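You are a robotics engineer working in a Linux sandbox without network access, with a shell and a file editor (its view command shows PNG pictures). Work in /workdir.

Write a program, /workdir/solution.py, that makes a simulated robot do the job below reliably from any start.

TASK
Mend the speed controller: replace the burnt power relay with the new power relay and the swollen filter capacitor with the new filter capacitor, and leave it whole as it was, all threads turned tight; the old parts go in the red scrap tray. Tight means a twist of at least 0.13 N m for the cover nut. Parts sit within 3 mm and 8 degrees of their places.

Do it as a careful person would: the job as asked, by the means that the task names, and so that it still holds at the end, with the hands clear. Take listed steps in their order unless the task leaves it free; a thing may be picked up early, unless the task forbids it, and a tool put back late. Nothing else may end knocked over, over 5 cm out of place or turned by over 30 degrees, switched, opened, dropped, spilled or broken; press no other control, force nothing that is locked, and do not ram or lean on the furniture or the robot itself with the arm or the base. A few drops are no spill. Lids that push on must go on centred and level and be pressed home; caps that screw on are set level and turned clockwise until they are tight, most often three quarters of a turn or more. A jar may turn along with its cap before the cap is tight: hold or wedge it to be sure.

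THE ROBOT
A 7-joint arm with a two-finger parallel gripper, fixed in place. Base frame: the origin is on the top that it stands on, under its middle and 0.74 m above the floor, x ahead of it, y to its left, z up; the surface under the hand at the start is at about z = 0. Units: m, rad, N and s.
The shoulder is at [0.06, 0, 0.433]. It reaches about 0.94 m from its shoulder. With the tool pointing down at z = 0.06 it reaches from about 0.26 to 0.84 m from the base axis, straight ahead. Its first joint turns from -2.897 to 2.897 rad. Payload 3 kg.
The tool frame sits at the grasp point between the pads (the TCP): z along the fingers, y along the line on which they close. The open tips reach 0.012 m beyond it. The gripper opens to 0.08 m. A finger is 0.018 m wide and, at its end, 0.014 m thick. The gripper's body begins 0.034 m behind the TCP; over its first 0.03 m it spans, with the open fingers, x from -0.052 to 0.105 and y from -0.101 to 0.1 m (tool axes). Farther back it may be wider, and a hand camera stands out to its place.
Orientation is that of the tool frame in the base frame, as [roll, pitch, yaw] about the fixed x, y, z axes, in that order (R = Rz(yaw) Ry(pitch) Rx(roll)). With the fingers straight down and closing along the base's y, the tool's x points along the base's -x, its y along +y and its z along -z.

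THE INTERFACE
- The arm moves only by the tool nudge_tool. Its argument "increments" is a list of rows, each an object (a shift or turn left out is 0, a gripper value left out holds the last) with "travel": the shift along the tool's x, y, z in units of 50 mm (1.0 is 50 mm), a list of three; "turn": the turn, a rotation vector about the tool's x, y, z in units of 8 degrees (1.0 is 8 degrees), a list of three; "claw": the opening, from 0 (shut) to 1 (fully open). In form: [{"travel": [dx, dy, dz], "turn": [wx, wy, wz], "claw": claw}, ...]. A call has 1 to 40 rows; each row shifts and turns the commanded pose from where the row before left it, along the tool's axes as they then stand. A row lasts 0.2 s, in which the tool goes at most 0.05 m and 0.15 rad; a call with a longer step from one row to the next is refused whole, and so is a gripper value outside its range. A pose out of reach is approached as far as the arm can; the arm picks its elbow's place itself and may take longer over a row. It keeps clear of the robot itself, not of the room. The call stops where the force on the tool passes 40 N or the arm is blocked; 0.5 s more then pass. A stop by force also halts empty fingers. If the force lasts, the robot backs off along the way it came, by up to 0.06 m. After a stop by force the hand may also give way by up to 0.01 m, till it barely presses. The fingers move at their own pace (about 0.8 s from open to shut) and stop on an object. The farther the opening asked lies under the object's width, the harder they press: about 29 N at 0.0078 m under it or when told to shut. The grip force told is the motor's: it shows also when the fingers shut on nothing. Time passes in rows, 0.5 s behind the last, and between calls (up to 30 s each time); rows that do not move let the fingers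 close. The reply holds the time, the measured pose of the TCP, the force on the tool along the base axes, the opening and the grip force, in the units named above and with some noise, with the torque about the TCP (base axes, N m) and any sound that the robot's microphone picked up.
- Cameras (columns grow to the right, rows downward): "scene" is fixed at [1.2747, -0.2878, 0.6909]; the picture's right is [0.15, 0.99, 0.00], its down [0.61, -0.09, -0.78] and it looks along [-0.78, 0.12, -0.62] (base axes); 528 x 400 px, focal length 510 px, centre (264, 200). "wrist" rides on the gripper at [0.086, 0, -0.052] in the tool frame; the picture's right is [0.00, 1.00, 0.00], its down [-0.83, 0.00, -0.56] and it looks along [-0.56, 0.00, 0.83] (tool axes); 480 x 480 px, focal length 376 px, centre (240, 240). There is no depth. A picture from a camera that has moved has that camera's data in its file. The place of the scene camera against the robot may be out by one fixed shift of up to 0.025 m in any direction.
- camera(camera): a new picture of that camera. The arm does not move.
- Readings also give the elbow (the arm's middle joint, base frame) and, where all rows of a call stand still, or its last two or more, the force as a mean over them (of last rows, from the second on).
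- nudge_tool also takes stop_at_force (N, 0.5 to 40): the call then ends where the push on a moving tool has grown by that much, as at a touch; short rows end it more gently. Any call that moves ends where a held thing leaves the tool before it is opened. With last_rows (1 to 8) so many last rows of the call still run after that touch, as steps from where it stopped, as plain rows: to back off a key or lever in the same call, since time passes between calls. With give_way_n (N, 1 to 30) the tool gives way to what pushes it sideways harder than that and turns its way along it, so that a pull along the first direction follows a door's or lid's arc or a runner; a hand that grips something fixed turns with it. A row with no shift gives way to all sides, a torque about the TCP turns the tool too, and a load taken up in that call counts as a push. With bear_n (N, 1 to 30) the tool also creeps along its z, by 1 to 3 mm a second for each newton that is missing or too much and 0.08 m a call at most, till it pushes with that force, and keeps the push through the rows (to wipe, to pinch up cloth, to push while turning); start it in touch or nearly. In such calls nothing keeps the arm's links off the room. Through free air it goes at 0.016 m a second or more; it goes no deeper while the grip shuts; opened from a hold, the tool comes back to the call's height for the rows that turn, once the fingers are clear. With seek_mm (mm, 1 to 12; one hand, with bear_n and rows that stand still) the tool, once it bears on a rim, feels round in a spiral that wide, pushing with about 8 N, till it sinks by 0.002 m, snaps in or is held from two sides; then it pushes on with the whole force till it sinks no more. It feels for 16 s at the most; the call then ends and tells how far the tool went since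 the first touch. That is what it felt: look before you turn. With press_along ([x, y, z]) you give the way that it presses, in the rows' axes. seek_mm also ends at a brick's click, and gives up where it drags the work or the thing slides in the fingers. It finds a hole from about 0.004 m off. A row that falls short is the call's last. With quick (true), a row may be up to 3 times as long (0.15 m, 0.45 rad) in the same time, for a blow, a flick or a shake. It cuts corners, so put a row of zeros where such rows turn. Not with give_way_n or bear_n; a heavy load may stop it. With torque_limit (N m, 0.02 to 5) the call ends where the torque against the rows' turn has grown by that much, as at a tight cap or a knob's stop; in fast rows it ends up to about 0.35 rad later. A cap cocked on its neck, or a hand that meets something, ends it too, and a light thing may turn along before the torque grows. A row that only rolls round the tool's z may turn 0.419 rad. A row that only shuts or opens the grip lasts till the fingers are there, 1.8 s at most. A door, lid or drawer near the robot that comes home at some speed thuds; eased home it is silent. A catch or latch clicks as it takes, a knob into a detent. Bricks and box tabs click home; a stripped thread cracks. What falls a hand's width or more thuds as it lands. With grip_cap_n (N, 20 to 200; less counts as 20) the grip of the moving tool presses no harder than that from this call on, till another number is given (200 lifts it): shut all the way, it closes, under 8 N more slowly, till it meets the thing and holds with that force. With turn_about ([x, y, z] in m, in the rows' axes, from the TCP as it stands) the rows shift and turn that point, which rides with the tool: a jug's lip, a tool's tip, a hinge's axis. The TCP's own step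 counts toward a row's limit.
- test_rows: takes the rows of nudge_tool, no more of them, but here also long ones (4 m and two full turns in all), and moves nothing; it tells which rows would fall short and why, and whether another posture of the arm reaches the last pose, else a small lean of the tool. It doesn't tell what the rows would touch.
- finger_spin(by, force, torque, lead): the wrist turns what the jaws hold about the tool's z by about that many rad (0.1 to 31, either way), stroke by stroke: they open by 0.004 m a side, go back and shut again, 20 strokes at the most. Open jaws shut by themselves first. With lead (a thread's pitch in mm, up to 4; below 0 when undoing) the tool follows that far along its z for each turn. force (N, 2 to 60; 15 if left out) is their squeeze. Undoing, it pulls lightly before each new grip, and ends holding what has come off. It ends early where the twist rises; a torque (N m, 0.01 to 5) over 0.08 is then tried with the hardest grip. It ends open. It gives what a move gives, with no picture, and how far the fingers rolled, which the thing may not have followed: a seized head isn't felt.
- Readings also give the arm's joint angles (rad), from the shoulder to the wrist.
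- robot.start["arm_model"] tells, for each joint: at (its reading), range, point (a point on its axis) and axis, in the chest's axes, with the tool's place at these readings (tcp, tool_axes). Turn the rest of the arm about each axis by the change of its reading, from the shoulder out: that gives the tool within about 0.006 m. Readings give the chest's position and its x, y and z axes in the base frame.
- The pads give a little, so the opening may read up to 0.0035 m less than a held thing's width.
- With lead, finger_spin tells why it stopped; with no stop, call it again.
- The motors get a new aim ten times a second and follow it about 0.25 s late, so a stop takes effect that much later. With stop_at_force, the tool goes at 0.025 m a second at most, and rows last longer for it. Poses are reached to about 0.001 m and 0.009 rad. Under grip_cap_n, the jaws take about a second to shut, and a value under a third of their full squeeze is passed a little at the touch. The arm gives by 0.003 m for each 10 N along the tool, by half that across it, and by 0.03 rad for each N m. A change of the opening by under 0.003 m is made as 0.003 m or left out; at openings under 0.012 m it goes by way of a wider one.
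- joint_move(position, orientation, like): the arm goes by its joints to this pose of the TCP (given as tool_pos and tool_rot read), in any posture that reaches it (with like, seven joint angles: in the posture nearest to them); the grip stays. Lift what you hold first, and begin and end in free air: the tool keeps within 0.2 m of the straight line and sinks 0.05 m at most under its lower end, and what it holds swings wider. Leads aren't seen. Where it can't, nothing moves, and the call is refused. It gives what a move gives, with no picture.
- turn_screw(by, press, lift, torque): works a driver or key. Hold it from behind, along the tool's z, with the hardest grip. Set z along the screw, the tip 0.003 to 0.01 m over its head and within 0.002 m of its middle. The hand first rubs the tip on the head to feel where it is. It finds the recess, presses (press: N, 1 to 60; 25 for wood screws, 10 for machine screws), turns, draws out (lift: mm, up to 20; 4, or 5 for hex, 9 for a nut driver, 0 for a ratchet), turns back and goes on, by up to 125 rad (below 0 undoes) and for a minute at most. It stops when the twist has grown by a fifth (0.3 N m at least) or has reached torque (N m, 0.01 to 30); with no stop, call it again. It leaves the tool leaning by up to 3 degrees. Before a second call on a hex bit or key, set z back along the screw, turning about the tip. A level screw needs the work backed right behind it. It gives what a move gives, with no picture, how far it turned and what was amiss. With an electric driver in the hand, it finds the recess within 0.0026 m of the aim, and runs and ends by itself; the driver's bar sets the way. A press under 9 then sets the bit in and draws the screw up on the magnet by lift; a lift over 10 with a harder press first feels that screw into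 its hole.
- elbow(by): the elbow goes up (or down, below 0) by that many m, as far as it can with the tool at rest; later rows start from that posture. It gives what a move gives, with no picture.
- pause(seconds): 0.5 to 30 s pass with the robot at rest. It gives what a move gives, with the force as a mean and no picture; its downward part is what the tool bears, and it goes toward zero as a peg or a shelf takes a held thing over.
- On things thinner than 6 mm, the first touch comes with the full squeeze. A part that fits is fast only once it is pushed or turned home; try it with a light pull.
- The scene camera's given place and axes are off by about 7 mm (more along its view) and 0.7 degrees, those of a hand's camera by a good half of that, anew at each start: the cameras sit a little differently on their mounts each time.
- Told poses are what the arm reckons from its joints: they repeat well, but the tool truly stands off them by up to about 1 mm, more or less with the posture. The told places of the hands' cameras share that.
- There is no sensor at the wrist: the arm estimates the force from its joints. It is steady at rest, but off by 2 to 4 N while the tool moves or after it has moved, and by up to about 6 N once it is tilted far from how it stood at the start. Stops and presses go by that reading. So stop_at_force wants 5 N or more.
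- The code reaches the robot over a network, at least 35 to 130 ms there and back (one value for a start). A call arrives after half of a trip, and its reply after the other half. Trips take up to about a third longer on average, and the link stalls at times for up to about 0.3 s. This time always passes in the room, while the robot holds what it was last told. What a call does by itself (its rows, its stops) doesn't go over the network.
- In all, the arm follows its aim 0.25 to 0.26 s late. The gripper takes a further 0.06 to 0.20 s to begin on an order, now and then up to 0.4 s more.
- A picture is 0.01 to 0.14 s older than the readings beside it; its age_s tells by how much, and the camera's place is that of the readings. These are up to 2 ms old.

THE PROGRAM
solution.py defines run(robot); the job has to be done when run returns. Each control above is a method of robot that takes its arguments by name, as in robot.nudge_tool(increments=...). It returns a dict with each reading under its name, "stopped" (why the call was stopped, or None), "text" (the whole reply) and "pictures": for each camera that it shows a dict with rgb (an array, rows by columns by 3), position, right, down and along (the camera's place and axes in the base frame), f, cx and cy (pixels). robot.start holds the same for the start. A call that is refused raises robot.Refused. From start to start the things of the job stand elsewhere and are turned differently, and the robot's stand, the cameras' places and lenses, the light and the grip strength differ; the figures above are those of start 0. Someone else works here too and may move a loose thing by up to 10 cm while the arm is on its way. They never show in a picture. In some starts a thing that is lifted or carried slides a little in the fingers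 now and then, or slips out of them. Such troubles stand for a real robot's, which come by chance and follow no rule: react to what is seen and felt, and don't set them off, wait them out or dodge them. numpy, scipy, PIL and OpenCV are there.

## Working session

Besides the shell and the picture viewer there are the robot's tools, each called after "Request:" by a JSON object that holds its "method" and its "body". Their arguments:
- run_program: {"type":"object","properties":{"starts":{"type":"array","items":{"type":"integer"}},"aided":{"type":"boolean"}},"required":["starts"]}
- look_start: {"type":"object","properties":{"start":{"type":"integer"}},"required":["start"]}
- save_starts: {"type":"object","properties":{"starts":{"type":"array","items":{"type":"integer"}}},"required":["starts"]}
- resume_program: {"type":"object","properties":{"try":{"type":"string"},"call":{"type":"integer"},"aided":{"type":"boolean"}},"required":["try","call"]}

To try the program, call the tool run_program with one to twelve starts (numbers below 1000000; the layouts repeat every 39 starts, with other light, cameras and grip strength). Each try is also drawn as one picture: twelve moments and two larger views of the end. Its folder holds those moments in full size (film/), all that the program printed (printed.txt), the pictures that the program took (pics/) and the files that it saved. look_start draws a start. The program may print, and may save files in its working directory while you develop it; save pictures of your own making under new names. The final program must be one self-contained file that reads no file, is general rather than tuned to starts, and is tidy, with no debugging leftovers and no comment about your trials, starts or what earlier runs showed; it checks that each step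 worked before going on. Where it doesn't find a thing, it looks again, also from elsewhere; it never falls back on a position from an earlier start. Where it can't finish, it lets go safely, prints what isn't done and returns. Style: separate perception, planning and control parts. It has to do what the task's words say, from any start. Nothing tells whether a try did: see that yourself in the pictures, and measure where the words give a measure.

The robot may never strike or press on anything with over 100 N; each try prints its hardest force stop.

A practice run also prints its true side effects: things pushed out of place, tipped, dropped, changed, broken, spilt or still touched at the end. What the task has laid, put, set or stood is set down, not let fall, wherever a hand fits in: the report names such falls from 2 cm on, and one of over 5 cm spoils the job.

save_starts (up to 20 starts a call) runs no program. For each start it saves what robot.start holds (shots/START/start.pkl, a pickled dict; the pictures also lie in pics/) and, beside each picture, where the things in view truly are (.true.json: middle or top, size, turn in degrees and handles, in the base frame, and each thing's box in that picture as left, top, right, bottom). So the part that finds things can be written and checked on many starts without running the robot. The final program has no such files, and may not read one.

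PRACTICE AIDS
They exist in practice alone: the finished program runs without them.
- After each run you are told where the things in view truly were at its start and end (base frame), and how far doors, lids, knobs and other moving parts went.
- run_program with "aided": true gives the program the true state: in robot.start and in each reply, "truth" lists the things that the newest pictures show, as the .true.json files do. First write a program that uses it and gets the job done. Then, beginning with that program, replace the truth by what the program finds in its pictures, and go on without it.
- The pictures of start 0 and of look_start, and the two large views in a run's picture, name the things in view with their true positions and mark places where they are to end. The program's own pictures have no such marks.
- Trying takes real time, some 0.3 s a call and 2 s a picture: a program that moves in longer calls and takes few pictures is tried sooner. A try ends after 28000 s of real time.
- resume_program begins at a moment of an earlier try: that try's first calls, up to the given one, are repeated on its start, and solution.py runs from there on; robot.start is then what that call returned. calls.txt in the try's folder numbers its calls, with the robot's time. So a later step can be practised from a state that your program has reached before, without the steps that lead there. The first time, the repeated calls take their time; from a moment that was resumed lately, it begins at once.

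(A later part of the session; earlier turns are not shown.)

Request:
{"method": "run_program", "body": {"starts": [0,1,2,3,4,5,6,7,8,9,10,11], "aided": true}}

```text
start 0: the program ran to its end; ended at 49 s after 39 calls; force stops 0; side effects: none; picture: runs/019_start0/film.png
truly, at the start (base frame, m): vented cover middle [0.633, -0.3, 0.055], turned 135.0 degrees; cover nut middle [0.678, -0.346, 0.083], turned 135.0 degrees; cover nut middle [0.588, -0.255, 0.083], turned 135.0 degrees; new power relay middle [0.704, -0.383, 0.018], turned -162.0 degrees; new filter capacitor middle [0.562, -0.064, 0.019], turned -150.0 degrees; red scrap tray top [0.474, -0.191, 0.012], turned -45.0 degrees; scrap tray middle [0.474, -0.191, 0.019], turned 135.0 degrees
truly, at the end (base frame, m): vented cover middle [0.633, -0.3, 0.055], turned 135.0 degrees; cover nut middle [0.678, -0.346, 0.083], turned 135.0 degrees; cover nut middle [0.588, -0.255, 0.083], turned 135.0 degrees; new power relay middle [0.704, -0.383, 0.018], turned -162.0 degrees; new filter capacitor middle [0.562, -0.064, 0.019], turned -150.0 degrees; red scrap tray top [0.474, -0.191, 0.012], turned -45.0 degrees; scrap tray middle [0.474, -0.191, 0.019], turned 135.0 degrees; speed controller base middle [0.633, -0.3, 0.045], turned 135.0 degrees; repair jig middle [0.64, -0.293, 0.006], turned 135.0 degrees; speed controller leaflet middle [0.486, -0.487, 0.133], turned 135.0 degrees
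go [ 0.4937 -0.0815  0.3248] 0.42 0.005 0.104 [-0.05  0.08 -0.1   2.21 -0.06  1.29 -0.13]
go [ 0.6137 -0.2512  0.3268] 0.26 0.0037 0.019 [-0.38  0.44 -0.02  1.69 -0.11  1.29 -0.35]
go [ 0.775  -0.3052  0.3165] 0.46 0.0029 0.011 [-0.29  0.85  0.01  1.15 -0.66  1.17 -1.4 ]
go [ 0.633 -0.3    0.17 ] 0.41 0.0026 0.007 [-0.48  0.66 -0.    1.82  0.01  0.66 -3.1 ]
go [ 0.633 -0.3    0.17 ] 0.51 0.0019 0.019 [-0.46  0.66 -0.02  1.83  0.02  0.65 -1.56]
go [ 0.633 -0.3    0.17 ] 0.41 0.0018 0.007 [-0.48  0.66 -0.    1.82  0.    0.65 -0.  ]
go [ 0.633 -0.3    0.17 ] 0.67 0.0038 0.012 [-0.49  0.66  0.01  1.82 -0.01  0.66  1.56]
go [ 0.6118 -0.2364  0.21  ] 0.34 0.0045 0.009 [-0.4   0.47 -0.01  2.03  0.    0.63  0.38]
go [ 0.6887 -0.4082  0.129 ] 0.23 0.0028 0.036 [-0.61  1.08 -0.03  1.16  0.39  0.97  1.23]
go [ 0.6997 -0.3837  0.1328] 0.46 0.0039 0.01 [-0.55  1.02  0.01  1.25 -0.01  0.86 -0.54]
go [ 0.7054 -0.3871  0.1328] 0.43 0.0044 0.005 [-0.54  1.05 -0.    1.21  0.    0.88 -2.28]
go [ 0.5478 -0.0381  0.13  ] 1.29 0.0033 0.015 [ 0.    0.46 -0.13  2.39 -1.02  0.21 -1.21]
go [ 0.5577 -0.0647  0.1338] 0.79 0.0044 0.008 [-0.12  0.46 -0.    2.36  0.    0.32 -0.12]
go [ 0.5621 -0.0597  0.1338] 0.52 0.0057 0.008 [-0.12  0.47 -0.    2.35 -0.    0.33  1.64]
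settle 0 [ 0.377   0.4149 -0.1602] 0.0041
settle 1 [ 0.177  -0.5851 -0.1602] 0.0041
settle 2 [ 0.177   0.5149 -0.3602] 0.0094
settle 0 [-0.7189 -0.1676  0.723 ] 0.002
settle 1 [ 0.3811 -0.3676 -0.277 ] 0.002
settle 2 [-0.1189  0.3324  0.523 ] 0.0071
settle 0 [-0.1536  0.0764 -0.3078] 0.0032
settle 1 [-0.1536  0.1764 -0.4078] 0.0032
settle 2 [ 0.0464 -0.2236  0.7922] 0.0061

start 1: the program ran to its end; ended at 48 s after 39 calls; force stops 0; side effects: none; picture: runs/019_start1/film.png
truly, at the start (base frame, m): vented cover middle [0.704, -0.371, 0.055], turned 135.0 degrees; cover nut middle [0.749, -0.416, 0.083], turned 135.0 degrees; cover nut middle [0.658, -0.326, 0.083], turned 135.0 degrees; new power relay middle [0.781, -0.248, 0.015], turned 121.0 degrees; new filter capacitor middle [0.612, -0.11, 0.019], turned -129.0 degrees; red scrap tray top [0.566, -0.219, 0.012], turned 136.0 degrees; yellow bench cloth middle [0.252, -0.306, 0.024], its own corners [[0.227, -0.371, 0.002], [0.161, -0.313, 0.021], [0.242, -0.212, 0.014], [0.285, -0.43, 0.001]], 17% lying open; speed controller leaflet middle [0.517, -0.544, 0.133], turned 140.0 degrees
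truly, at the end (base frame, m): vented cover middle [0.704, -0.371, 0.055], turned 135.0 degrees; cover nut middle [0.749, -0.416, 0.083], turned 135.0 degrees; cover nut middle [0.658, -0.326, 0.083], turned 135.0 degrees; new power relay middle [0.781, -0.248, 0.015], turned 121.0 degrees; new filter capacitor middle [0.612, -0.11, 0.019], turned -129.0 degrees; red scrap tray top [0.566, -0.219, 0.012], turned 136.0 degrees; scrap tray middle [0.566, -0.219, 0.019], turned -44.0 degrees; speed controller base middle [0.704, -0.371, 0.045], turned 135.0 degrees; repair jig middle [0.711, -0.364, 0.006], turned 135.0 degrees; yellow bench cloth middle [0.252, -0.306, 0.024], its own corners [[0.227, -0.371, 0.002], [0.161, -0.313, 0.021], [0.242, -0.212, 0.014], [0.285, -0.43, 0.001]], 17% lying open; speed controller leaflet middle [0.517, -0.544, 0.133], turned 140.0 degrees
go [ 0.5077 -0.1205  0.3249] 0.86 0.0057 0.009 [-0.23 -0.16 -0.01  2.64 -0.78  0.47 -1.66]
go [ 0.6346 -0.2709  0.3167] 0.26 0.0038 0.009 [-0.49  0.28 -0.02  2.2  -0.87  0.13 -2.12]
go [ 0.7689 -0.4052  0.3167] 0.55 0.0039 0.018 [-0.5   0.74 -0.03  1.48 -0.25  0.35 -2.75]
go [ 0.704 -0.371  0.17 ] 0.3 0.0021 0.003 [-0.52  0.94  0.    1.31 -0.    0.89 -3.1 ]
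go [ 0.704 -0.371  0.17 ] 0.3 0.0032 0.004 [-0.52  0.94  0.    1.3  -0.    0.9  -1.55]
go [ 0.704 -0.371  0.17 ] 0.28 0.0033 0.014 [-0.52  0.94 -0.01  1.31  0.01  0.89 -0.01]
go [ 0.704 -0.371  0.17 ] 0.42 0.0021 0.028 [-0.5   0.94 -0.03  1.31  0.03  0.9   1.54]
go [ 0.6828 -0.3074  0.21  ] 0.55 0.0043 0.01 [-0.45  0.71 -0.01  1.61  0.    0.82  0.36]
go [ 0.7772 -0.2455  0.1298] 0.54 0.0017 0.01 [-0.34  1.08  0.01  1.16 -0.01  0.9   0.02]
go [ 0.7749 -0.2193  0.1261] 0.54 0.0031 0.03 [-0.27  0.99  0.02  1.37 -0.44  0.7  -1.68]
go [ 0.7828 -0.2438  0.1298] 0.34 0.0047 0.028 [-0.31  1.1  -0.03  1.12  0.03  0.93  1.41]
go [ 0.6235 -0.1694  0.1167] 0.25 0.0047 0.004 [-0.42  0.8   0.    1.72  0.56  1.05  0.58]
go [ 0.6082 -0.1075  0.1338] 0.6 0.006 0.019 [-0.18  0.56 -0.02  2.16  0.01  0.42  0.15]
go [ 0.6089 -0.1133  0.1338] 0.75 0.0016 0.009 [-0.21  0.56  0.01  2.15 -0.01  0.43 -1.25]
settle 0 [-0.7762  0.4221 -0.6491] 0.001
settle 1 [ 0.1238 -0.0779  0.2509] 0.0
settle 2 [ 0.1238 -0.0779  0.2509] 0.0
settle 0 [ 0.5906  0.4768 -0.232 ] 0.002
settle 1 [-0.8094 -0.4232 -0.032 ] 0.002
settle 2 [ 0.5906 -0.2232 -0.132 ] 0.007
settle 0 [-0.4834  0.4672 -0.6606] 0.0063
settle 1 [-0.2834  0.1672  0.2394] 0.0037
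settle 2 [ 0.6166 -0.0328  0.3394] 0.0037

start 2: the program ran to its end; ended at 59 s after 39 calls; force stops 0; side effects: none; picture: runs/019_start2/film.png
truly, at the start (base frame, m): vented cover middle [0.71, 0.235, 0.055], turned 180.0 degrees; cover nut middle [0.774, 0.235, 0.083], turned -180.0 degrees; cover nut middle [0.646, 0.235, 0.083], turned -180.0 degrees; new power relay middle [0.65, 0.145, 0.018], turned -125.0 degrees; new filter capacitor middle [0.47, 0.351, 0.019], turned -113.0 degrees; red scrap tray top [0.526, 0.189, 0.012], turned 45.0 degrees; yellow bench cloth middle [0.345, -0.038, 0.024], its own corners [[0.373, -0.102, 0.002], [0.285, -0.107, 0.021], [0.271, 0.021, 0.014], [0.456, -0.103, 0.001]], 17% lying open; speed controller leaflet middle [0.697, -0.022, 0.133], turned 179.0 degrees
truly, at the end (base frame, m): vented cover middle [0.71, 0.235, 0.055], turned 180.0 degrees; new filter capacitor middle [0.47, 0.351, 0.019], turned -113.0 degrees; scrap tray middle [0.526, 0.189, 0.019], turned -135.0 degrees; speed controller base middle [0.71, 0.235, 0.045], turned 180.0 degrees; repair jig middle [0.71, 0.245, 0.006], turned 180.0 degrees; yellow bench cloth middle [0.345, -0.038, 0.024], its own corners [[0.373, -0.102, 0.002], [0.285, -0.107, 0.021], [0.271, 0.021, 0.014], [0.456, -0.103, 0.001]], 17% lying open; speed controller leaflet middle [0.697, -0.022, 0.133], turned 179.0 degrees
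go [0.4675 0.2647 0.3248] 0.78 0.0037 0.006 [ 0.5   0.18 -0.    2.09  0.22  1.28  0.39]
go [0.6604 0.2726 0.3268] 1.12 0.0031 0.006 [0.35 0.52 0.01 1.59 0.27 1.19 0.94]
go [0.8456 0.1854 0.3165] 0.56 0.0042 0.037 [ 0.15  0.9  -0.04  1.09  0.69  1.07  1.56]
go [0.71  0.235 0.17 ] 0.64 0.0031 0.028 [ 0.33  0.78  0.02  1.61 -0.03  0.75 -3.09]
go [0.71  0.235 0.17 ] 0.81 0.0038 0.017 [ 0.33  0.78  0.02  1.61 -0.02  0.76 -1.54]
go [0.71  0.235 0.17 ] 0.81 0.0041 0.005 [ 0.35  0.78  0.    1.61 -0.    0.75  0.  ]
go [0.71  0.235 0.17 ] 0.41 0.0008 0.002 [ 0.35  0.78 -0.    1.61  0.    0.75  1.55]
go [0.65  0.265 0.21 ] 0.47 0.0045 0.007 [ 0.42  0.58  0.    1.84 -0.01  0.72  0.38]
go [0.6653 0.1704 0.129 ] 0.61 0.0024 0.026 [ 0.3   0.79  0.02  1.67 -0.27  0.92 -0.55]
go [0.6362 0.1679 0.1746] 0.36 0.0038 0.017 [ 0.29  0.55 -0.01  2.02  0.02  0.57  1.31]
go [0.6702 0.1626 0.1746] 0.39 0.0052 0.031 [ 0.04  0.63  0.23  1.89 -0.23  0.65 -3.42]
go [0.4469 0.3323 0.13  ] 0.6 0.002 0.085 [ 0.72  0.51 -0.02  2.48 -0.08 -0.15 -3.06]
go [0.4712 0.3471 0.1339] 0.3 0.0026 0.012 [ 0.7   0.52  0.    2.23 -0.01  0.38 -1.03]
go [0.4663 0.3491 0.1339] 0.33 0.0017 0.023 [ 0.73  0.52 -0.02  2.24  0.02  0.38  0.34]
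settle 0 [-0.0017  0.0886  0.2685] 0.0032
settle 1 [-0.0017  0.0886  0.2685] 0.0032
settle 2 [-0.0017  0.0886  0.2685] 0.006
settle 0 [ 0.0967 -0.146  -0.3777] 0.003
settle 1 [ 0.0967 -0.146  -0.4777] 0.0036
settle 2 [ 0.1967 -0.146   0.3223] 0.006
settle 0 [-0.183   0.235  -0.1665] 0.0096
settle 1 [-0.083   0.335  -0.2665] 0.0045
settle 2 [-0.583  -0.365   0.8335] 0.0045

start 3: the program ran to its end; ended at 55 s after 39 calls; force stops 0; side effects: none; picture: runs/019_start3/film.png
truly, at the start (base frame, m): vented cover middle [0.371, 0.562, 0.055], turned -135.0 degrees; cover nut middle [0.417, 0.607, 0.083], turned -135.0 degrees; cover nut middle [0.326, 0.517, 0.083], turned -135.0 degrees; new power relay middle [0.291, 0.605, 0.018], turned 40.0 degrees; new filter capacitor middle [0.153, 0.494, 0.019], turned -54.0 degrees; red scrap tray top [0.262, 0.403, 0.012], turned 45.0 degrees; scrap tray middle [0.262, 0.403, 0.019], turned -135.0 degrees; speed controller base middle [0.371, 0.562, 0.045], turned -135.0 degrees; repair jig middle [0.364, 0.569, 0.006], turned -135.0 degrees
truly, at the end (base frame, m): vented cover middle [0.371, 0.562, 0.055], turned -135.0 degrees; cover nut middle [0.417, 0.607, 0.083], turned -135.0 degrees; cover nut middle [0.326, 0.517, 0.083], turned -135.0 degrees; new power relay middle [0.291, 0.605, 0.018], turned 40.0 degrees; new filter capacitor middle [0.153, 0.494, 0.019], turned -54.0 degrees; red scrap tray top [0.262, 0.403, 0.012], turned 45.0 degrees; scrap tray middle [0.262, 0.403, 0.019], turned -135.0 degrees; speed controller base middle [0.371, 0.562, 0.045], turned -135.0 degrees; repair jig middle [0.364, 0.569, 0.006], turned -135.0 degrees; speed controller leaflet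 middle [0.566, 0.367, 0.133], turned -124.0 degrees; yellow bench cloth middle [0.306, 0.111, 0.024], its own corners [[0.372, 0.085, 0.002], [0.313, 0.02, 0.021], [0.212, 0.101, 0.014], [0.431, 0.143, 0.001]], 17% lying open
go [0.139  0.3852 0.3268] 0.38 0.0079 0.043 [ 1.23 -0.26  0.04  2.64  0.39  0.88  1.  ]
go [0.3616 0.4853 0.3167] 0.69 0.006 0.014 [0.9  0.17 0.01 2.23 0.91 0.71 1.26]
go [0.496  0.6197 0.3167] 0.28 0.0044 0.019 [ 0.87  0.69 -0.02  1.43  0.72  0.95  1.49]
go [0.371 0.562 0.17 ] 0.24 0.0022 0.056 [ 1.01  0.65  0.06  1.84 -0.06  0.64 -3.06]
go [0.371 0.562 0.17 ] 0.47 0.0018 0.026 [ 1.04  0.65  0.02  1.84 -0.03  0.64 -1.53]
go [0.371 0.562 0.17 ] 0.47 0.0038 0.024 [ 1.09  0.65 -0.02  1.84  0.02  0.64 -0.01]
go [0.371 0.562 0.17 ] 0.24 0.0044 0.012 [ 1.08  0.65 -0.01  1.84  0.    0.65  1.55]
go [0.3074 0.5408 0.21  ] 0.49 0.0028 0.025 [ 1.12  0.46  0.02  2.06 -0.02  0.62  0.39]
go [0.32   0.6049 0.129 ] 0.25 0.0039 0.042 [1.08 0.83 0.04 1.61 0.3  0.86 0.89]
go [0.2955 0.6035 0.1326] 0.82 0.0026 0.052 [ 1.16  0.74  0.04  1.8  -0.05  0.6  -1.56]
go [0.2933 0.6091 0.1326] 0.44 0.0021 0.038 [ 1.17  0.75  0.03  1.78 -0.04  0.61 -2.96]
go [0.158  0.4654 0.13  ] 0.4 0.0055 0.01 [ 1.05  0.49  0.15  2.55 -0.55 -0.17 -3.16]
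go [0.1575 0.4925 0.1336] 0.63 0.0021 0.052 [ 1.42  0.46 -0.04  2.36  0.05  0.32 -1.46]
go [0.1523 0.4893 0.1336] 0.31 0.0007 0.016 [ 1.37  0.46  0.01  2.37 -0.02  0.31  0.  ]
settle 0 [0.0862 0.4776 0.3319] 0.0022
settle 1 [0.0862 0.4776 0.3319] 0.0022
settle 2 [ 0.2862 -0.7224 -0.5681] 0.0022
settle 0 [-0.3946 -0.4884  0.1372] 0.0073
settle 1 [-0.1946  0.1116  0.0372] 0.0023
settle 2 [-0.1946  0.1116  0.0372] 0.0023
settle 0 [ 0.3337 -0.1364  0.0389] 0.0028
settle 1 [ 0.3337 -0.1364  0.0389] 0.0028
settle 2 [ 0.3337 -0.1364  0.0389] 0.0028

start 4: the program ran to its end; ended at 53 s after 39 calls; force stops 0; side effects: none; picture: runs/019_start4/film.png
truly, at the start (base frame, m): vented cover middle [0.583, 0.35, 0.055], turned -135.0 degrees; cover nut middle [0.629, 0.395, 0.083], turned -135.0 degrees; cover nut middle [0.538, 0.305, 0.083], turned -135.0 degrees; new power relay middle [0.575, 0.466, 0.018], turned 8.0 degrees; new filter capacitor middle [0.373, 0.293, 0.019], turned -51.0 degrees; red scrap tray top [0.474, 0.191, 0.012], turned 45.0 degrees; scrap tray middle [0.474, 0.191, 0.019], turned -135.0 degrees; speed controller base middle [0.583, 0.35, 0.045], turned -135.0 degrees; repair jig middle [0.576, 0.357, 0.006], turned -135.0 degrees
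truly, at the end (base frame, m): vented cover middle [0.583, 0.35, 0.055], turned -135.0 degrees; cover nut middle [0.629, 0.395, 0.083], turned -135.0 degrees; cover nut middle [0.538, 0.305, 0.083], turned -135.0 degrees; new power relay middle [0.575, 0.466, 0.018], turned 8.0 degrees; new filter capacitor middle [0.373, 0.293, 0.019], turned -51.0 degrees; red scrap tray top [0.474, 0.191, 0.012], turned 45.0 degrees; scrap tray middle [0.474, 0.191, 0.019], turned -135.0 degrees; speed controller base middle [0.583, 0.35, 0.045], turned -135.0 degrees; repair jig middle [0.576, 0.357, 0.006], turned -135.0 degrees; speed controller leaflet middle [0.759, 0.184, 0.133], turned -135.0 degrees
go [0.3983 0.1603 0.3248] 0.39 0.0046 0.004 [ 0.32 -0.16  0.    2.51  0.3   1.17  0.49]
go [0.5734 0.2732 0.3166] 0.6 0.002 0.018 [0.32 0.31 0.02 1.99 0.67 1.07 0.99]
go [0.6815 0.3982 0.3166] 0.31 0.0073 0.031 [0.44 0.64 0.03 1.52 0.7  0.94 1.45]
go [0.583 0.35  0.17 ] 0.5 0.0059 0.054 [ 0.54  0.62  0.05  1.9  -0.04  0.62 -3.07]
go [0.583 0.35  0.17 ] 0.4 0.004 0.026 [ 0.56  0.62  0.03  1.9  -0.02  0.62 -1.54]
go [0.583 0.35  0.17 ] 0.54 0.0065 0.009 [ 0.58  0.62  0.    1.9  -0.01  0.61  0.01]
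go [0.583 0.35  0.17 ] 0.14 0.003 0.017 [ 0.61  0.62 -0.02  1.9   0.01  0.62  1.54]
go [0.5194 0.3288 0.21  ] 0.56 0.0056 0.012 [ 0.61  0.39  0.01  2.17 -0.01  0.58  0.34]
go [0.5971 0.4471 0.1289] 0.62 0.0023 0.009 [0.63 0.92 0.01 1.46 0.37 0.87 1.08]
go [0.5745 0.4614 0.1325] 0.6 0.0047 0.028 [ 0.71  0.85  0.02  1.59 -0.03  0.7  -0.65]
go [0.5794 0.4647 0.1325] 0.17 0.0025 0.042 [ 0.7   0.87  0.04  1.56 -0.04  0.72 -2.04]
go [0.3458 0.3032 0.1299] 0.79 0.0036 0.007 [ 0.83  0.36 -0.07  2.56 -1.21  0.26 -0.84]
go [0.3688 0.2911 0.1335] 0.71 0.0043 0.014 [ 0.74  0.35  0.01  2.61 -0.01  0.19  0.42]
go [0.3704 0.2968 0.1335] 0.41 0.0029 0.018 [ 0.83  0.35 -0.05  2.59  0.09  0.2   1.75]
settle 0 [-0.0703 -0.231   0.5626] 0.003
settle 1 [ 0.2297  0.469  -0.3374] 0.006
settle 2 [ 0.1297 -0.031   0.8626] 0.003
settle 0 [-0.1074  0.0365 -0.8974] 0.0022
settle 1 [-0.3074  0.3365 -0.0974] 0.0022
settle 2 [ 0.7926 -0.1635  0.1026] 0.006
settle 0 [-0.2984 -0.7903 -0.3143] 0.0077
settle 1 [0.2016 0.2097 0.4857] 0.0065
settle 2 [ 0.3016  0.5097 -0.6143] 0.0042

start 5: the program ran to its end; ended at 54 s after 39 calls; force stops 0; side effects: none; picture: runs/019_start5/film.png
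truly, at the start (base frame, m): vented cover middle [0.71, 0.085, 0.055], turned 180.0 degrees; cover nut middle [0.774, 0.085, 0.083], turned -180.0 degrees; cover nut middle [0.646, 0.085, 0.083], turned -180.0 degrees; new power relay middle [0.778, 0.184, 0.018], turned 75.0 degrees; new filter capacitor middle [0.48, 0.178, 0.019], turned -96.0 degrees; red scrap tray top [0.475, 0.082, 0.012], turned -100.0 degrees; scrap tray middle [0.475, 0.082, 0.019], turned 80.0 degrees; speed controller base middle [0.71, 0.085, 0.045], turned 180.0 degrees; repair jig middle [0.71, 0.095, 0.006], turned 180.0 degrees
truly, at the end (base frame, m): vented cover middle [0.71, 0.085, 0.055], turned 180.0 degrees; cover nut middle [0.774, 0.085, 0.083], turned -180.0 degrees; cover nut middle [0.646, 0.085, 0.083], turned -180.0 degrees; new power relay middle [0.778, 0.184, 0.018], turned 75.0 degrees; new filter capacitor middle [0.48, 0.178, 0.019], turned -96.0 degrees; red scrap tray top [0.475, 0.082, 0.012], turned -100.0 degrees; scrap tray middle [0.475, 0.082, 0.019], turned 80.0 degrees; speed controller base middle [0.71, 0.085, 0.045], turned 180.0 degrees; repair jig middle [0.71, 0.095, 0.006], turned 180.0 degrees; yellow bench cloth middle [0.345, -0.188, 0.024], its own corners [[0.373, -0.252, 0.002], [0.285, -0.257, 0.021], [0.271, -0.129, 0.014], [0.456, -0.253, 0.001]], 17% lying open; speed controller leaflet middle [0.686, -0.2, 0.133], turned 173.0 degrees
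go [0.418  0.1203 0.3264] 0.83 0.0076 0.007 [ 0.26 -0.22 -0.    2.58  0.2   1.04  0.48]
go [0.6772 0.0791 0.3245] 0.19 0.0047 0.025 [ 0.04  0.38 -0.02  1.84  0.53  1.06  1.11]
go [0.8207 0.0453 0.3164] 0.71 0.0034 0.012 [-0.01  0.67 -0.01  1.49  0.74  0.82  1.6 ]
go [0.71  0.085 0.17 ] 0.37 0.0046 0.031 [ 0.1   0.68  0.03  1.78 -0.03  0.67 -3.09]
go [0.71  0.085 0.17 ] 0.71 0.0036 0.021 [ 0.11  0.68  0.02  1.78 -0.02  0.67 -1.54]
go [0.71  0.085 0.17 ] 0.42 0.0026 0.003 [ 0.13  0.68  0.    1.78 -0.    0.67  0.  ]
go [0.71  0.085 0.17 ] 0.54 0.0021 0.016 [ 0.14  0.68 -0.01  1.78  0.02  0.67  1.54]
go [0.65  0.115 0.21 ] 0.54 0.0031 0.004 [0.19 0.48 0.   2.03 0.   0.64 0.36]
go [0.7838 0.1552 0.1287] 0.58 0.0045 0.012 [ 0.16  1.03 -0.01  1.27  0.39  0.89  1.3 ]
go [0.7743 0.1818 0.1324] 0.32 0.0015 0.038 [ 0.22  0.99  0.04  1.32 -0.04  0.83 -0.43]
go [0.7795 0.1799 0.1324] 0.49 0.0036 0.009 [ 0.24  1.01  0.01  1.28 -0.01  0.85 -1.84]
go [0.4742 0.2068 0.1297] 0.96 0.0026 0.005 [ 0.5   0.43 -0.01  2.38 -0.61  0.5  -0.69]
go [0.4762 0.1801 0.1334] 0.17 0.0022 0.013 [ 0.42  0.39 -0.01  2.52  0.01  0.24  0.75]
go [0.4814 0.1821 0.1334] 0.61 0.0041 0.012 [ 0.74  0.42 -0.26  2.48  0.4   0.27  1.86]
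settle 0 [-0.3678 -0.19    0.2501] 0.003
settle 1 [-0.3678 -0.19    0.1501] 0.003
settle 2 [0.5322 0.21   0.0501] 0.003
settle 0 [-0.3333  0.0141 -0.3494] 0.008
settle 1 [-0.1333 -0.1859 -0.0494] 0.0023
settle 2 [-0.1333 -0.0859 -0.0494] 0.0023
settle 0 [ 0.0679  0.3481 -0.0786] 0.0088
settle 1 [-0.0321  0.2481 -0.1786] 0.0014
settle 2 [-0.0321  0.2481 -0.1786] 0.0014

start 6: the program ran to its end; ended at 47 s after 39 calls; force stops 0; side effects: none; picture: runs/019_start6/film.png
truly, at the start (base frame, m): vented cover middle [0.668, -0.336, 0.055], turned 135.0 degrees; cover nut middle [0.714, -0.381, 0.083], turned 135.0 degrees; cover nut middle [0.623, -0.29, 0.083], turned 135.0 degrees; new power relay middle [0.636, -0.213, 0.018], turned 17.0 degrees; new filter capacitor middle [0.557, -0.15, 0.019], turned -150.0 degrees; red scrap tray top [0.509, -0.226, 0.012], turned -45.0 degrees; yellow bench cloth middle [0.217, -0.27, 0.024], its own corners [[0.191, -0.336, 0.002], [0.126, -0.277, 0.021], [0.207, -0.177, 0.014], [0.25, -0.395, 0.001]], 17% lying open; speed controller leaflet middle [0.473, -0.49, 0.133], turned 131.0 degrees
truly, at the end (base frame, m): vented cover middle [0.668, -0.336, 0.055], turned 135.0 degrees; cover nut middle [0.714, -0.381, 0.083], turned 135.0 degrees; cover nut middle [0.623, -0.29, 0.083], turned 135.0 degrees; new power relay middle [0.636, -0.213, 0.018], turned 17.0 degrees; new filter capacitor middle [0.557, -0.15, 0.019], turned -150.0 degrees; red scrap tray top [0.509, -0.226, 0.012], turned -45.0 degrees; scrap tray middle [0.509, -0.226, 0.019], turned 135.0 degrees; speed controller base middle [0.668, -0.336, 0.045], turned 135.0 degrees; repair jig middle [0.675, -0.329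, 0.006], turned 135.0 degrees; speed controller leaflet middle [0.473, -0.49, 0.133], turned 131.0 degrees; yellow bench cloth middle [0.217, -0.27, 0.024], its own corners [[0.191, -0.336, 0.002], [0.126, -0.277, 0.021], [0.207, -0.177, 0.014], [0.25, -0.395, 0.001]], 17% lying open
go [ 0.4972 -0.1277  0.3263] 0.8 0.0045 0.007 [-0.25 -0.18 -0.    2.64 -0.44  0.52 -1.99]
go [ 0.642  -0.2544  0.3244] 0.63 0.0061 0.011 [-0.39  0.27 -0.01  2.1  -0.61  0.48 -1.98]
go [ 0.7547 -0.3511  0.3161] 1.0 0.0033 0.012 [-0.43  0.65 -0.02  1.57 -0.68  0.52 -2.01]
go [ 0.668 -0.336  0.17 ] 0.57 0.0043 0.016 [-0.52  0.78  0.01  1.6  -0.02  0.75 -3.09]
go [ 0.668 -0.336  0.17 ] 0.81 0.003 0.017 [-0.49  0.79 -0.02  1.59  0.02  0.76 -1.56]
go [ 0.668 -0.336  0.17 ] 0.57 0.0037 0.019 [-0.49  0.79 -0.02  1.59  0.01  0.76 -0.  ]
go [ 0.668 -0.336  0.17 ] 0.51 0.0027 0.008 [-0.5   0.78 -0.01  1.59  0.    0.76  1.55]
go [ 0.6468 -0.2724  0.21  ] 0.34 0.0067 0.006 [-0.43  0.59 -0.    1.83  0.    0.73  0.36]
go [ 0.6513 -0.2386  0.1286] 0.71 0.0023 0.004 [-0.42  0.83 -0.    1.6   0.21  0.97  0.48]
go [ 0.6337 -0.2161  0.1325] 0.37 0.0047 0.009 [-0.37  0.67  0.01  1.95 -0.    0.52 -1.4 ]
go [ 0.6386 -0.2158  0.1325] 0.47 0.0047 0.037 [-0.39  0.68  0.03  1.93 -0.04  0.53 -2.78]
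go [ 0.5604 -0.1517  0.1335] 0.43 0.0016 0.009 [-0.29  0.5  -0.    2.29  0.01  0.36 -3.09]
go [ 0.5559 -0.1537  0.1335] 0.49 0.0045 0.015 [-0.31  0.49  0.01  2.3  -0.01  0.35 -1.68]
go [ 0.5801 -0.1688  0.1296] 0.46 0.0025 0.01 [-0.33  0.63 -0.01  1.98  0.15  0.82  0.25]
settle 0 [-0.0187  0.1603 -0.1816] 0.001
settle 1 [-0.0187  0.1603 -0.0816] 0.001
settle 2 [-0.5187 -0.9397  0.8184] 0.001
settle 0 [ 0.5606  0.096  -0.4323] 0.0032
settle 1 [-0.2394  0.196   0.3677] 0.0032
settle 2 [-0.2394  0.196   0.3677] 0.0032
settle 0 [ 0.5478 -0.3442 -0.4154] 0.0036
settle 1 [ 0.5478 -0.3442 -0.4154] 0.0054
settle 2 [-0.5522  0.7558 -0.5154] 0.0061

start 7: the program ran to its end; ended at 55 s after 39 calls; force stops 0; side effects: none; picture: runs/019_start7/film.png
truly, at the start (base frame, m): vented cover middle [0.407, 0.597, 0.055], turned -135.0 degrees; cover nut middle [0.452, 0.643, 0.083], turned -135.0 degrees; cover nut middle [0.361, 0.552, 0.083], turned -135.0 degrees; new power relay middle [0.318, 0.691, 0.018], turned 1.0 degrees; new filter capacitor middle [0.206, 0.538, 0.019], turned -54.0 degrees; red scrap tray top [0.267, 0.457, 0.012], turned -138.0 degrees; yellow bench cloth middle [0.341, 0.146, 0.024], its own corners [[0.407, 0.121, 0.002], [0.348, 0.055, 0.021], [0.248, 0.136, 0.014], [0.466, 0.179, 0.001]], 17% lying open; speed controller leaflet middle [0.618, 0.429, 0.133], turned -137.0 degrees
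truly, at the end (base frame, m): vented cover middle [0.407, 0.597, 0.055], turned -135.0 degrees; cover nut middle [0.452, 0.643, 0.083], turned -135.0 degrees; cover nut middle [0.361, 0.552, 0.083], turned -135.0 degrees; new power relay middle [0.318, 0.691, 0.018], turned 1.0 degrees; new filter capacitor middle [0.206, 0.538, 0.019], turned -54.0 degrees; red scrap tray top [0.267, 0.457, 0.012], turned -138.0 degrees; scrap tray middle [0.267, 0.457, 0.019], turned 42.0 degrees; speed controller base middle [0.407, 0.597, 0.045], turned -135.0 degrees; repair jig middle [0.4, 0.604, 0.006], turned -135.0 degrees; speed controller leaflet middle [0.618, 0.429, 0.133], turned -137.0 degrees; yellow bench cloth middle [0.341, 0.146, 0.024], its own corners [[0.407, 0.121, 0.002], [0.348, 0.055, 0.021], [0.248, 0.136, 0.014], [0.466, 0.179, 0.001]], 17% lying open
go [0.2691 0.4207 0.3165] 0.74 0.0036 0.058 [0.88 0.12 0.06 2.22 0.49 1.22 0.67]
go [0.4201 0.5381 0.3165] 0.34 0.0059 0.011 [0.84 0.45 0.01 1.78 0.69 1.05 1.15]
go [0.5329 0.6541 0.3165] 0.31 0.0046 0.025 [ 0.85  0.89 -0.02  1.09  0.68  1.06  1.58]
go [0.407 0.597 0.17 ] 0.36 0.0061 0.014 [ 1.03  0.78  0.01  1.62 -0.01  0.75 -3.09]
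go [0.407 0.597 0.17 ] 0.37 0.0037 0.01 [ 1.03  0.78  0.01  1.62 -0.01  0.75 -1.54]
go [0.407 0.597 0.17 ] 0.64 0.0025 0.002 [ 1.04  0.78  0.    1.62  0.    0.75 -0.  ]
go [0.407 0.597 0.17 ] 0.78 0.0039 0.028 [ 1.07  0.78 -0.03  1.62  0.02  0.75  1.54]
go [0.3434 0.5758 0.21  ] 0.98 0.006 0.016 [ 1.1   0.57  0.01  1.86 -0.02  0.71  0.38]
go [0.3462 0.6813 0.1291] 0.34 0.0041 0.003 [1.11 1.03 0.   1.25 0.37 0.93 1.24]
go [0.3182 0.687  0.133 ] 0.35 0.005 0.017 [ 1.2   0.98  0.01  1.34 -0.02  0.83 -0.52]
go [0.322  0.6905 0.133 ] 0.51 0.0046 0.007 [ 1.21  1.    0.    1.31 -0.    0.84 -1.93]
go [0.1762 0.5375 0.1301] 0.64 0.0016 0.024 [ 1.37  0.56 -0.    2.17 -0.71  0.45 -1.12]
go [0.2036 0.5348 0.134 ] 0.7 0.0036 0.006 [ 1.31  0.55  0.    2.18 -0.    0.42  0.27]
go [0.2025 0.5398 0.134 ] 0.44 0.0026 0.024 [ 1.34  0.56 -0.02  2.16  0.02  0.43  1.65]
settle 0 [ 0.1325 -0.3938 -0.06  ] 0.0046
settle 1 [ 0.2325 -0.3938 -0.16  ] 0.005
settle 2 [-0.4675  0.8062  0.84  ] 0.005
settle 0 [ 0.8744 -0.1046 -0.4835] 0.0042
settle 1 [-0.0256  0.0954  0.6165] 0.0042
settle 2 [-0.2256 -0.2046 -0.3835] 0.006
settle 0 [-0.1818  0.0545 -0.5   ] 0.0061
settle 1 [-0.0818  0.0545  0.3   ] 0.0076
settle 2 [-0.1818  0.0545  0.4   ] 0.0032

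start 8: the program ran to its end; ended at 53 s after 39 calls; force stops 0; side effects: none; picture: runs/019_start8/film.png
truly, at the start (base frame, m): vented cover middle [0.407, 0.668, 0.055], turned -135.0 degrees; cover nut middle [0.452, 0.713, 0.083], turned -135.0 degrees; cover nut middle [0.361, 0.623, 0.083], turned -135.0 degrees; new power relay middle [0.27, 0.643, 0.018], turned 145.0 degrees; new filter capacitor middle [0.146, 0.58, 0.019], turned -95.0 degrees; red scrap tray top [0.274, 0.513, 0.012], turned -142.0 degrees; speed controller leaflet middle [0.581, 0.474, 0.133], turned -137.0 degrees; yellow bench cloth middle [0.341, 0.217, 0.024], its own corners [[0.407, 0.191, 0.002], [0.348, 0.126, 0.021], [0.248, 0.207, 0.014], [0.466, 0.249, 0.001]], 17% lying open; scrap tray middle [0.274, 0.513, 0.019], turned 38.0 degrees
truly, at the end (base frame, m): vented cover middle [0.407, 0.668, 0.055], turned -135.0 degrees; cover nut middle [0.452, 0.713, 0.083], turned -135.0 degrees; new power relay middle [0.27, 0.643, 0.018], turned 145.0 degrees; new filter capacitor middle [0.146, 0.58, 0.019], turned -95.0 degrees; red scrap tray top [0.274, 0.513, 0.012], turned -142.0 degrees; scrap tray middle [0.274, 0.513, 0.019], turned 38.0 degrees; speed controller base middle [0.407, 0.668, 0.045], turned -135.0 degrees; repair jig middle [0.4, 0.675, 0.006], turned -135.0 degrees; yellow bench cloth middle [0.341, 0.217, 0.024], its own corners [[0.407, 0.191, 0.002], [0.348, 0.126, 0.021], [0.248, 0.207, 0.014], [0.466, 0.249, 0.001]], 17% lying open; speed controller leaflet middle [0.581, 0.474, 0.133], turned -137.0 degrees
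go [0.2255 0.4905 0.3242] 1.21 0.0059 0.044 [1.08 0.16 0.04 2.15 0.45 1.09 0.86]
go [0.3974 0.5903 0.3159] 0.4 0.007 0.018 [ 0.98  0.44 -0.02  1.84  0.83  0.77  1.42]
go [0.4154 0.7683 0.3159] 0.38 0.0028 0.027 [ 1.19  0.95  0.02  1.03 -0.62  0.84 -1.94]
go [0.407 0.668 0.17 ] 0.37 0.0064 0.024 [ 1.07  0.98  0.02  1.24 -0.02  0.93 -3.09]
go [0.407 0.668 0.17 ] 0.51 0.001 0.023 [ 1.08  0.98  0.02  1.24 -0.02  0.93 -1.54]
go [0.407 0.668 0.17 ] 0.71 0.004 0.012 [ 1.08  0.97  0.01  1.24 -0.01  0.92  0.01]
go [0.407 0.668 0.17 ] 0.5 0.0014 0.007 [ 1.1   0.98 -0.01  1.24  0.    0.93  1.55]
go [0.3434 0.6468 0.21  ] 0.82 0.0072 0.03 [ 1.13  0.74  0.03  1.55 -0.02  0.85  0.37]
go [0.2984 0.6529 0.1285] 0.72 0.0048 0.021 [1.16 0.98 0.02 1.31 0.22 1.06 0.69]
go [0.2729 0.641  0.1325] 0.69 0.0044 0.044 [ 1.22  0.81  0.03  1.67 -0.04  0.67 -1.17]
go [0.2724 0.6455 0.1325] 0.9 0.0004 0.026 [ 1.23  0.82  0.02  1.65 -0.03  0.68 -2.57]
go [0.1404 0.5504 0.1295] 0.35 0.004 0.083 [ 1.44  0.57 -0.03  2.33 -0.09 -0.05 -3.02]
go [0.1489 0.578  0.1335] 0.65 0.0061 0.037 [ 1.38  0.61  0.04  2.06 -0.03  0.47 -1.  ]
go [0.1446 0.5768 0.1335] 0.57 0.0039 0.009 [ 1.42  0.61  0.    2.06 -0.01  0.47  0.39]
settle 0 [ 0.1844  0.2263 -0.4315] 0.003
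settle 1 [0.0844 0.1263 0.3685] 0.003
settle 2 [ 0.2844 -0.6737  0.4685] 0.006
settle 0 [-0.2686 -0.1975 -0.664 ] 0.0022
settle 1 [-0.0686 -0.1975  0.136 ] 0.0022
settle 2 [-0.3686  0.4025 -0.164 ] 0.0075
settle 0 [ 0.5001  0.4908 -0.0609] 0.002
settle 1 [-0.1999  0.1908 -0.0609] 0.002
settle 2 [-0.0999 -0.8092  0.0391] 0.002

start 9: the program ran to its end; ended at 51 s after 39 calls; force stops 0; side effects: none; picture: runs/019_start9/film.png
truly, at the start (base frame, m): vented cover middle [0.407, 0.668, 0.055], turned -135.0 degrees; cover nut middle [0.452, 0.713, 0.083], turned -135.0 degrees; cover nut middle [0.361, 0.623, 0.083], turned -135.0 degrees; new power relay middle [0.195, 0.635, 0.018], turned 157.0 degrees; new filter capacitor middle [0.14, 0.604, 0.015], turned 139.0 degrees; red scrap tray top [0.248, 0.514, 0.012], turned -42.0 degrees; yellow bench cloth middle [0.341, 0.217, 0.024], its own corners [[0.407, 0.191, 0.002], [0.348, 0.126, 0.021], [0.248, 0.207, 0.014], [0.466, 0.249, 0.001]], 17% lying open; speed controller leaflet middle [0.583, 0.497, 0.133], turned -140.0 degrees
truly, at the end (base frame, m): vented cover middle [0.407, 0.668, 0.055], turned -135.0 degrees; cover nut middle [0.452, 0.713, 0.083], turned -135.0 degrees; cover nut middle [0.361, 0.623, 0.083], turned -135.0 degrees; new power relay middle [0.195, 0.635, 0.018], turned 157.0 degrees; new filter capacitor middle [0.14, 0.604, 0.015], turned 139.0 degrees; red scrap tray top [0.248, 0.514, 0.012], turned -42.0 degrees; scrap tray middle [0.248, 0.514, 0.019], turned 138.0 degrees; speed controller base middle [0.407, 0.668, 0.045], turned -135.0 degrees; repair jig middle [0.4, 0.675, 0.006], turned -135.0 degrees; speed controller leaflet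 middle [0.583, 0.497, 0.133], turned -140.0 degrees
go [0.2699 0.4921 0.316 ] 0.88 0.0039 0.022 [ 1.03  0.28 -0.02  2.01  0.53  1.24  0.74]
go [0.421  0.6088 0.316 ] 0.4 0.0037 0.019 [0.89 0.61 0.02 1.54 0.67 1.07 1.25]
go [0.415  0.7664 0.316 ] 0.6 0.0045 0.048 [ 1.18  0.94  0.04  1.06 -0.65  0.83 -1.93]
go [0.407 0.668 0.17 ] 0.61 0.0039 0.019 [ 1.08  0.98  0.02  1.24 -0.02  0.92 -3.09]
go [0.407 0.668 0.17 ] 0.55 0.0018 0.014 [ 1.08  0.98  0.01  1.24 -0.01  0.93 -1.54]
go [0.407 0.668 0.17 ] 0.95 0.0024 0.007 [ 1.09  0.97  0.    1.24 -0.    0.92  0.  ]
go [0.407 0.668 0.17 ] 0.51 0.0038 0.019 [ 1.1   0.98 -0.02  1.24  0.02  0.93  1.55]
go [0.3434 0.6468 0.21  ] 0.62 0.0052 0.017 [ 1.14  0.74  0.02  1.55 -0.02  0.84  0.37]
go [0.2181 0.6552 0.1288] 0.85 0.0037 0.005 [1.3  0.94 0.   1.39 0.19 1.07 0.49]
go [0.1977 0.6334 0.1329] 0.7 0.005 0.044 [ 1.32  0.74  0.04  1.79 -0.04  0.61 -1.41]
go [0.1961 0.6379 0.1329] 0.77 0.0021 0.026 [ 1.38  0.75 -0.02  1.78  0.03  0.61 -3.19]
go [0.1411 0.6069 0.1299] 0.92 0.0024 0.042 [ 1.4   0.67  0.03  1.95 -0.04  0.52 -3.07]
go [0.1427 0.6024 0.1299] 0.75 0.0026 0.014 [ 1.44  0.66 -0.01  1.96  0.01  0.52 -1.37]
go [0.1631 0.6242 0.1258] 0.79 0.0053 0.007 [1.36 0.81 0.   1.64 0.22 0.93 0.52]
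settle 0 [ 0.3884 -0.5728 -0.148 ] 0.0045
settle 1 [-0.2116  0.7272 -0.248 ] 0.0045
settle 2 [-0.5116 -0.0728  0.652 ] 0.004
settle 0 [ 0.8019 -0.2454  0.1957] 0.0029
settle 1 [-0.1981  0.3546 -0.3043] 0.0029
settle 2 [-0.0981  0.2546 -0.4043] 0.0104
settle 0 [ 0.0607 -0.4755  0.5857] 0.0031
settle 1 [ 0.3607  0.3245 -0.6143] 0.0031
settle 2 [-0.0393 -0.4755  0.3857] 0.0059

start 10: the program ran to its end; ended at 54 s after 39 calls; force stops 0; side effects: none; picture: runs/019_start10/film.png
truly, at the start (base frame, m): vented cover middle [0.336, 0.597, 0.055], turned -135.0 degrees; cover nut middle [0.381, 0.643, 0.083], turned -135.0 degrees; cover nut middle [0.291, 0.552, 0.083], turned -135.0 degrees; new power relay middle [0.421, 0.689, 0.018], turned 153.0 degrees; new filter capacitor middle [0.178, 0.499, 0.019], turned -41.0 degrees; red scrap tray top [0.226, 0.438, 0.012], turned 45.0 degrees
truly, at the end (base frame, m): vented cover middle [0.336, 0.597, 0.055], turned -135.0 degrees; cover nut middle [0.381, 0.643, 0.083], turned -135.0 degrees; cover nut middle [0.291, 0.552, 0.083], turned -135.0 degrees; new power relay middle [0.421, 0.689, 0.018], turned 153.0 degrees; new filter capacitor middle [0.178, 0.499, 0.019], turned -41.0 degrees; red scrap tray top [0.226, 0.438, 0.012], turned 45.0 degrees; scrap tray middle [0.226, 0.438, 0.019], turned -135.0 degrees; speed controller base middle [0.336, 0.597, 0.045], turned -135.0 degrees; repair jig middle [0.329, 0.605, 0.006], turned -135.0 degrees; speed controller leaflet middle [0.503, 0.41, 0.133], turned -137.0 degrees; yellow bench cloth middle [0.27, 0.146, 0.024], its own corners [[0.336, 0.121, 0.002], [0.277, 0.055, 0.021], [0.177, 0.136, 0.014], [0.395,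 0.179, 0.001]], 17% lying open
go [0.1519 0.4069 0.3252] 0.55 0.005 0.031 [ 1.18 -0.2   0.03  2.62  0.64  0.84  1.1 ]
go [0.3266 0.5194 0.3169] 0.86 0.0049 0.037 [ 1.05  0.19 -0.04  2.21  0.94  0.67  1.32]
go [0.4609 0.6538 0.3169] 0.75 0.0056 0.02 [ 0.94  0.71 -0.02  1.41  0.73  0.91  1.55]
go [0.336 0.597 0.17 ] 0.41 0.0048 0.065 [ 1.08  0.69  0.06  1.78 -0.06  0.67 -3.07]
go [0.336 0.597 0.17 ] 0.64 0.0046 0.047 [ 1.18  0.69 -0.04  1.78  0.05  0.68 -1.58]
go [0.336 0.597 0.17 ] 0.81 0.0031 0.019 [ 1.12  0.69  0.02  1.78 -0.02  0.67  0.01]
go [0.336 0.597 0.17 ] 0.62 0.0045 0.007 [ 1.14  0.69 -0.01  1.77  0.    0.68  1.55]
go [0.2724 0.5758 0.21  ] 0.12 0.0024 0.024 [ 1.19  0.5   0.02  1.98 -0.02  0.66  0.39]
go [0.4431 0.6696 0.1294] 0.28 0.0008 0.03 [ 1.01  1.12 -0.02  1.09  0.4   0.92  1.46]
go [0.4208 0.6845 0.1331] 0.48 0.0042 0.051 [ 1.06  1.15  0.04  1.02 -0.05  0.97 -0.3 ]
go [0.4254 0.6881 0.1331] 0.66 0.0033 0.061 [ 1.05  1.18  0.05  0.96 -0.06  1.   -1.69]
go [0.1212 0.5203 0.1169] 0.73 0.0038 0.014 [ 1.58  0.63  0.    2.06 -0.77  0.85 -0.57]
go [0.1778 0.4945 0.1341] 0.66 0.0049 0.056 [ 1.29  0.47  0.04  2.34 -0.06  0.33 -0.01]
go [0.1736 0.4984 0.1341] 0.51 0.0026 0.002 [1.35 0.48 0.   2.33 0.   0.34 1.35]
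settle 0 [ 0.5624 -0.6503 -0.5182] 0.0023
settle 1 [-0.3376 -0.1503  0.3818] 0.0023
settle 2 [-0.3376 -0.1503  0.3818] 0.0023
settle 0 [-0.1715  0.8167 -0.4556] 0.006
settle 1 [ 0.4285 -0.3833 -0.3556] 0.0101
settle 2 [ 0.1285 -0.0833  0.2444] 0.0032
settle 0 [-0.2024  0.0005  0.3212] 0.0059
settle 1 [-0.1024  0.1005  0.2212] 0.0017
settle 2 [-0.2024  0.0005 -0.8788] 0.0017

start 11: the program ran to its end; ended at 51 s after 39 calls; force stops 0; side effects: none; picture: runs/019_start11/film.png
truly, at the start (base frame, m): vented cover middle [0.407, 0.527, 0.055], turned -135.0 degrees; cover nut middle [0.452, 0.572, 0.083], turned -135.0 degrees; cover nut middle [0.361, 0.481, 0.083], turned -135.0 degrees; new power relay middle [0.267, 0.598, 0.014], turned -80.0 degrees; new filter capacitor middle [0.208, 0.436, 0.023], turned -135.0 degrees; red scrap tray top [0.267, 0.348, 0.012], turned -115.0 degrees; speed controller leaflet middle [0.619, 0.33, 0.133], turned -128.0 degrees; scrap tray middle [0.267, 0.348, 0.019], turned 65.0 degrees; yellow bench cloth middle [0.341, 0.075, 0.024], its own corners [[0.407, 0.05, 0.002], [0.348, -0.016, 0.021], [0.248, 0.065, 0.014], [0.466, 0.108, 0.001]], 17% lying open; speed controller base middle [0.407, 0.527, 0.045], turned -135.0 degrees; repair jig middle [0.4, 0.534, 0.006], turned -135.0 degrees
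truly, at the end (base frame, m): vented cover middle [0.407, 0.527, 0.055], turned -135.0 degrees; cover nut middle [0.452, 0.572, 0.083], turned -135.0 degrees; cover nut middle [0.361, 0.481, 0.083], turned -135.0 degrees; new power relay middle [0.267, 0.598, 0.014], turned -80.0 degrees; new filter capacitor middle [0.208, 0.436, 0.023], turned -135.0 degrees; red scrap tray top [0.267, 0.348, 0.012], turned -115.0 degrees; scrap tray middle [0.267, 0.348, 0.019], turned 65.0 degrees; speed controller base middle [0.407, 0.527, 0.045], turned -135.0 degrees; repair jig middle [0.4, 0.534, 0.006], turned -135.0 degrees; yellow bench cloth middle [0.341, 0.075, 0.024], its own corners [[0.407, 0.05, 0.002], [0.348, -0.016, 0.021], [0.248, 0.065, 0.014], [0.466, 0.108, 0.001]], 17% lying open; speed controller leaflet middle [0.619, 0.33, 0.133], turned -128.0 degrees
go [0.2249 0.3504 0.3245] 0.67 0.0032 0.004 [ 0.98 -0.18 -0.    2.55  0.43  1.07  0.71]
go [0.3979 0.4503 0.3163] 0.17 0.0029 0.061 [ 0.87  0.17 -0.06  2.23  0.89  0.78  1.2 ]
go [0.506  0.575  0.3163] 0.77 0.002 0.031 [ 0.88  0.54 -0.03  1.72  0.82  0.66  1.65]
go [0.407 0.527 0.17 ] 0.6 0.005 0.054 [ 0.94  0.63  0.05  1.89 -0.05  0.63 -3.07]
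go [0.407 0.527 0.17 ] 0.36 0.005 0.037 [ 0.95  0.63  0.04  1.89 -0.03  0.62 -1.53]
go [0.407 0.527 0.17 ] 0.71 0.0042 0.017 [ 0.97  0.63  0.02  1.89 -0.01  0.62  0.01]
go [0.407 0.527 0.17 ] 0.4 0.005 0.015 [ 1.    0.63 -0.01  1.89  0.01  0.62  1.55]
go [0.3434 0.5058 0.21  ] 0.23 0.0064 0.008 [ 1.07  0.43 -0.01  2.12  0.    0.6   0.38]
go [0.2967 0.5981 0.1248] 0.65 0.0019 0.018 [1.12 0.8  0.02 1.68 0.35 0.82 0.88]
go [0.2689 0.5945 0.1286] 0.6 0.0024 0.042 [ 1.2   0.71  0.04  1.87 -0.04  0.56 -0.84]
go [0.2708 0.5992 0.1286] 0.43 0.0057 0.054 [ 1.19  0.72  0.04  1.85 -0.05  0.57 -2.23]
go [0.2111 0.4385 0.1376] 0.41 0.0041 0.009 [ 1.23  0.39  0.01  2.49  0.    0.26 -2.61]
go [0.211  0.4333 0.1376] 0.41 0.0033 0.009 [ 1.24  0.38 -0.    2.51  0.01  0.25 -1.22]
go [0.2359 0.4463 0.1338] 0.52 0.003 0.038 [ 1.19  0.47 -0.03  2.28  0.39  0.63  0.47]
settle 0 [-0.3168  0.2063  0.2102] 0.0022
settle 1 [-0.4168  0.3063  0.2102] 0.001
settle 2 [-0.4168  0.3063  0.2102] 0.001
settle 0 [ 1.0026 -0.4858 -0.3645] 0.0036
settle 1 [-0.1974  0.4142 -0.4645] 0.0036
settle 2 [ 0.3026 -0.8858  0.5355] 0.0085
settle 0 [-0.6494  0.573   0.2499] 0.0099
settle 1 [ 0.6506 -0.427   0.3499] 0.0048
settle 2 [-0.3494  0.473  -0.8501] 0.0064
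```

```bash
cd /workdir; ls runs/019_start3; cat > dev/data.py <<'E'
import pickle,glob,numpy as np,cv2
def load(run,s): return pickle.load(open(glob.glob(f'/workdir/runs/{run:03d}_start{s}/**/data.pkl',recursive=True)[0],'rb'))
def mont(ims,cols,out='/workdir/tmp/m1.png',size=None):
    ims=[cv2.resize(i,(size,size*i.shape[0]//i.shape[1]),interpolation=cv2.INTER_AREA if size<i.shape[1] else cv2.INTER_CUBIC) if size else i for i in ims]
    h=max(i.shape[0] for i in ims); w=max(i.shape[1] for i in ims); M=np.zeros(((len(ims)+cols-1)//cols*h,cols*w,3),np.uint8)
    for k,i in enumerate(ims): M[k//cols*h:k//cols*h+i.shape[0],k%cols*w:k%cols*w+i.shape[1]]=i
    cv2.imwrite(out,M[:,:,::-1])
E
cat > tmp/a.py <<'E'
import sys; sys.path.insert(0,'dev'); from data import *
ims=[]
for s in (0,2,3,9,11):
    d=load(19,s); ims+=[d[i]['pic']['rgb'] for i in (1,2,3,5,10,13)]
mont(ims,6,size=270)
ims=[]
for s in range(12):
    d=load(19,s)
    for i in (13,14,15): ims.append(d[i]['pic']['rgb'][152:252,190:290])
mont(ims,9,'tmp/m2.png',size=180)
E
python3 tmp/a.py
```

```text
calls.txt
data.pkl
film
film.png
pics
printed.txt
solution.py
```

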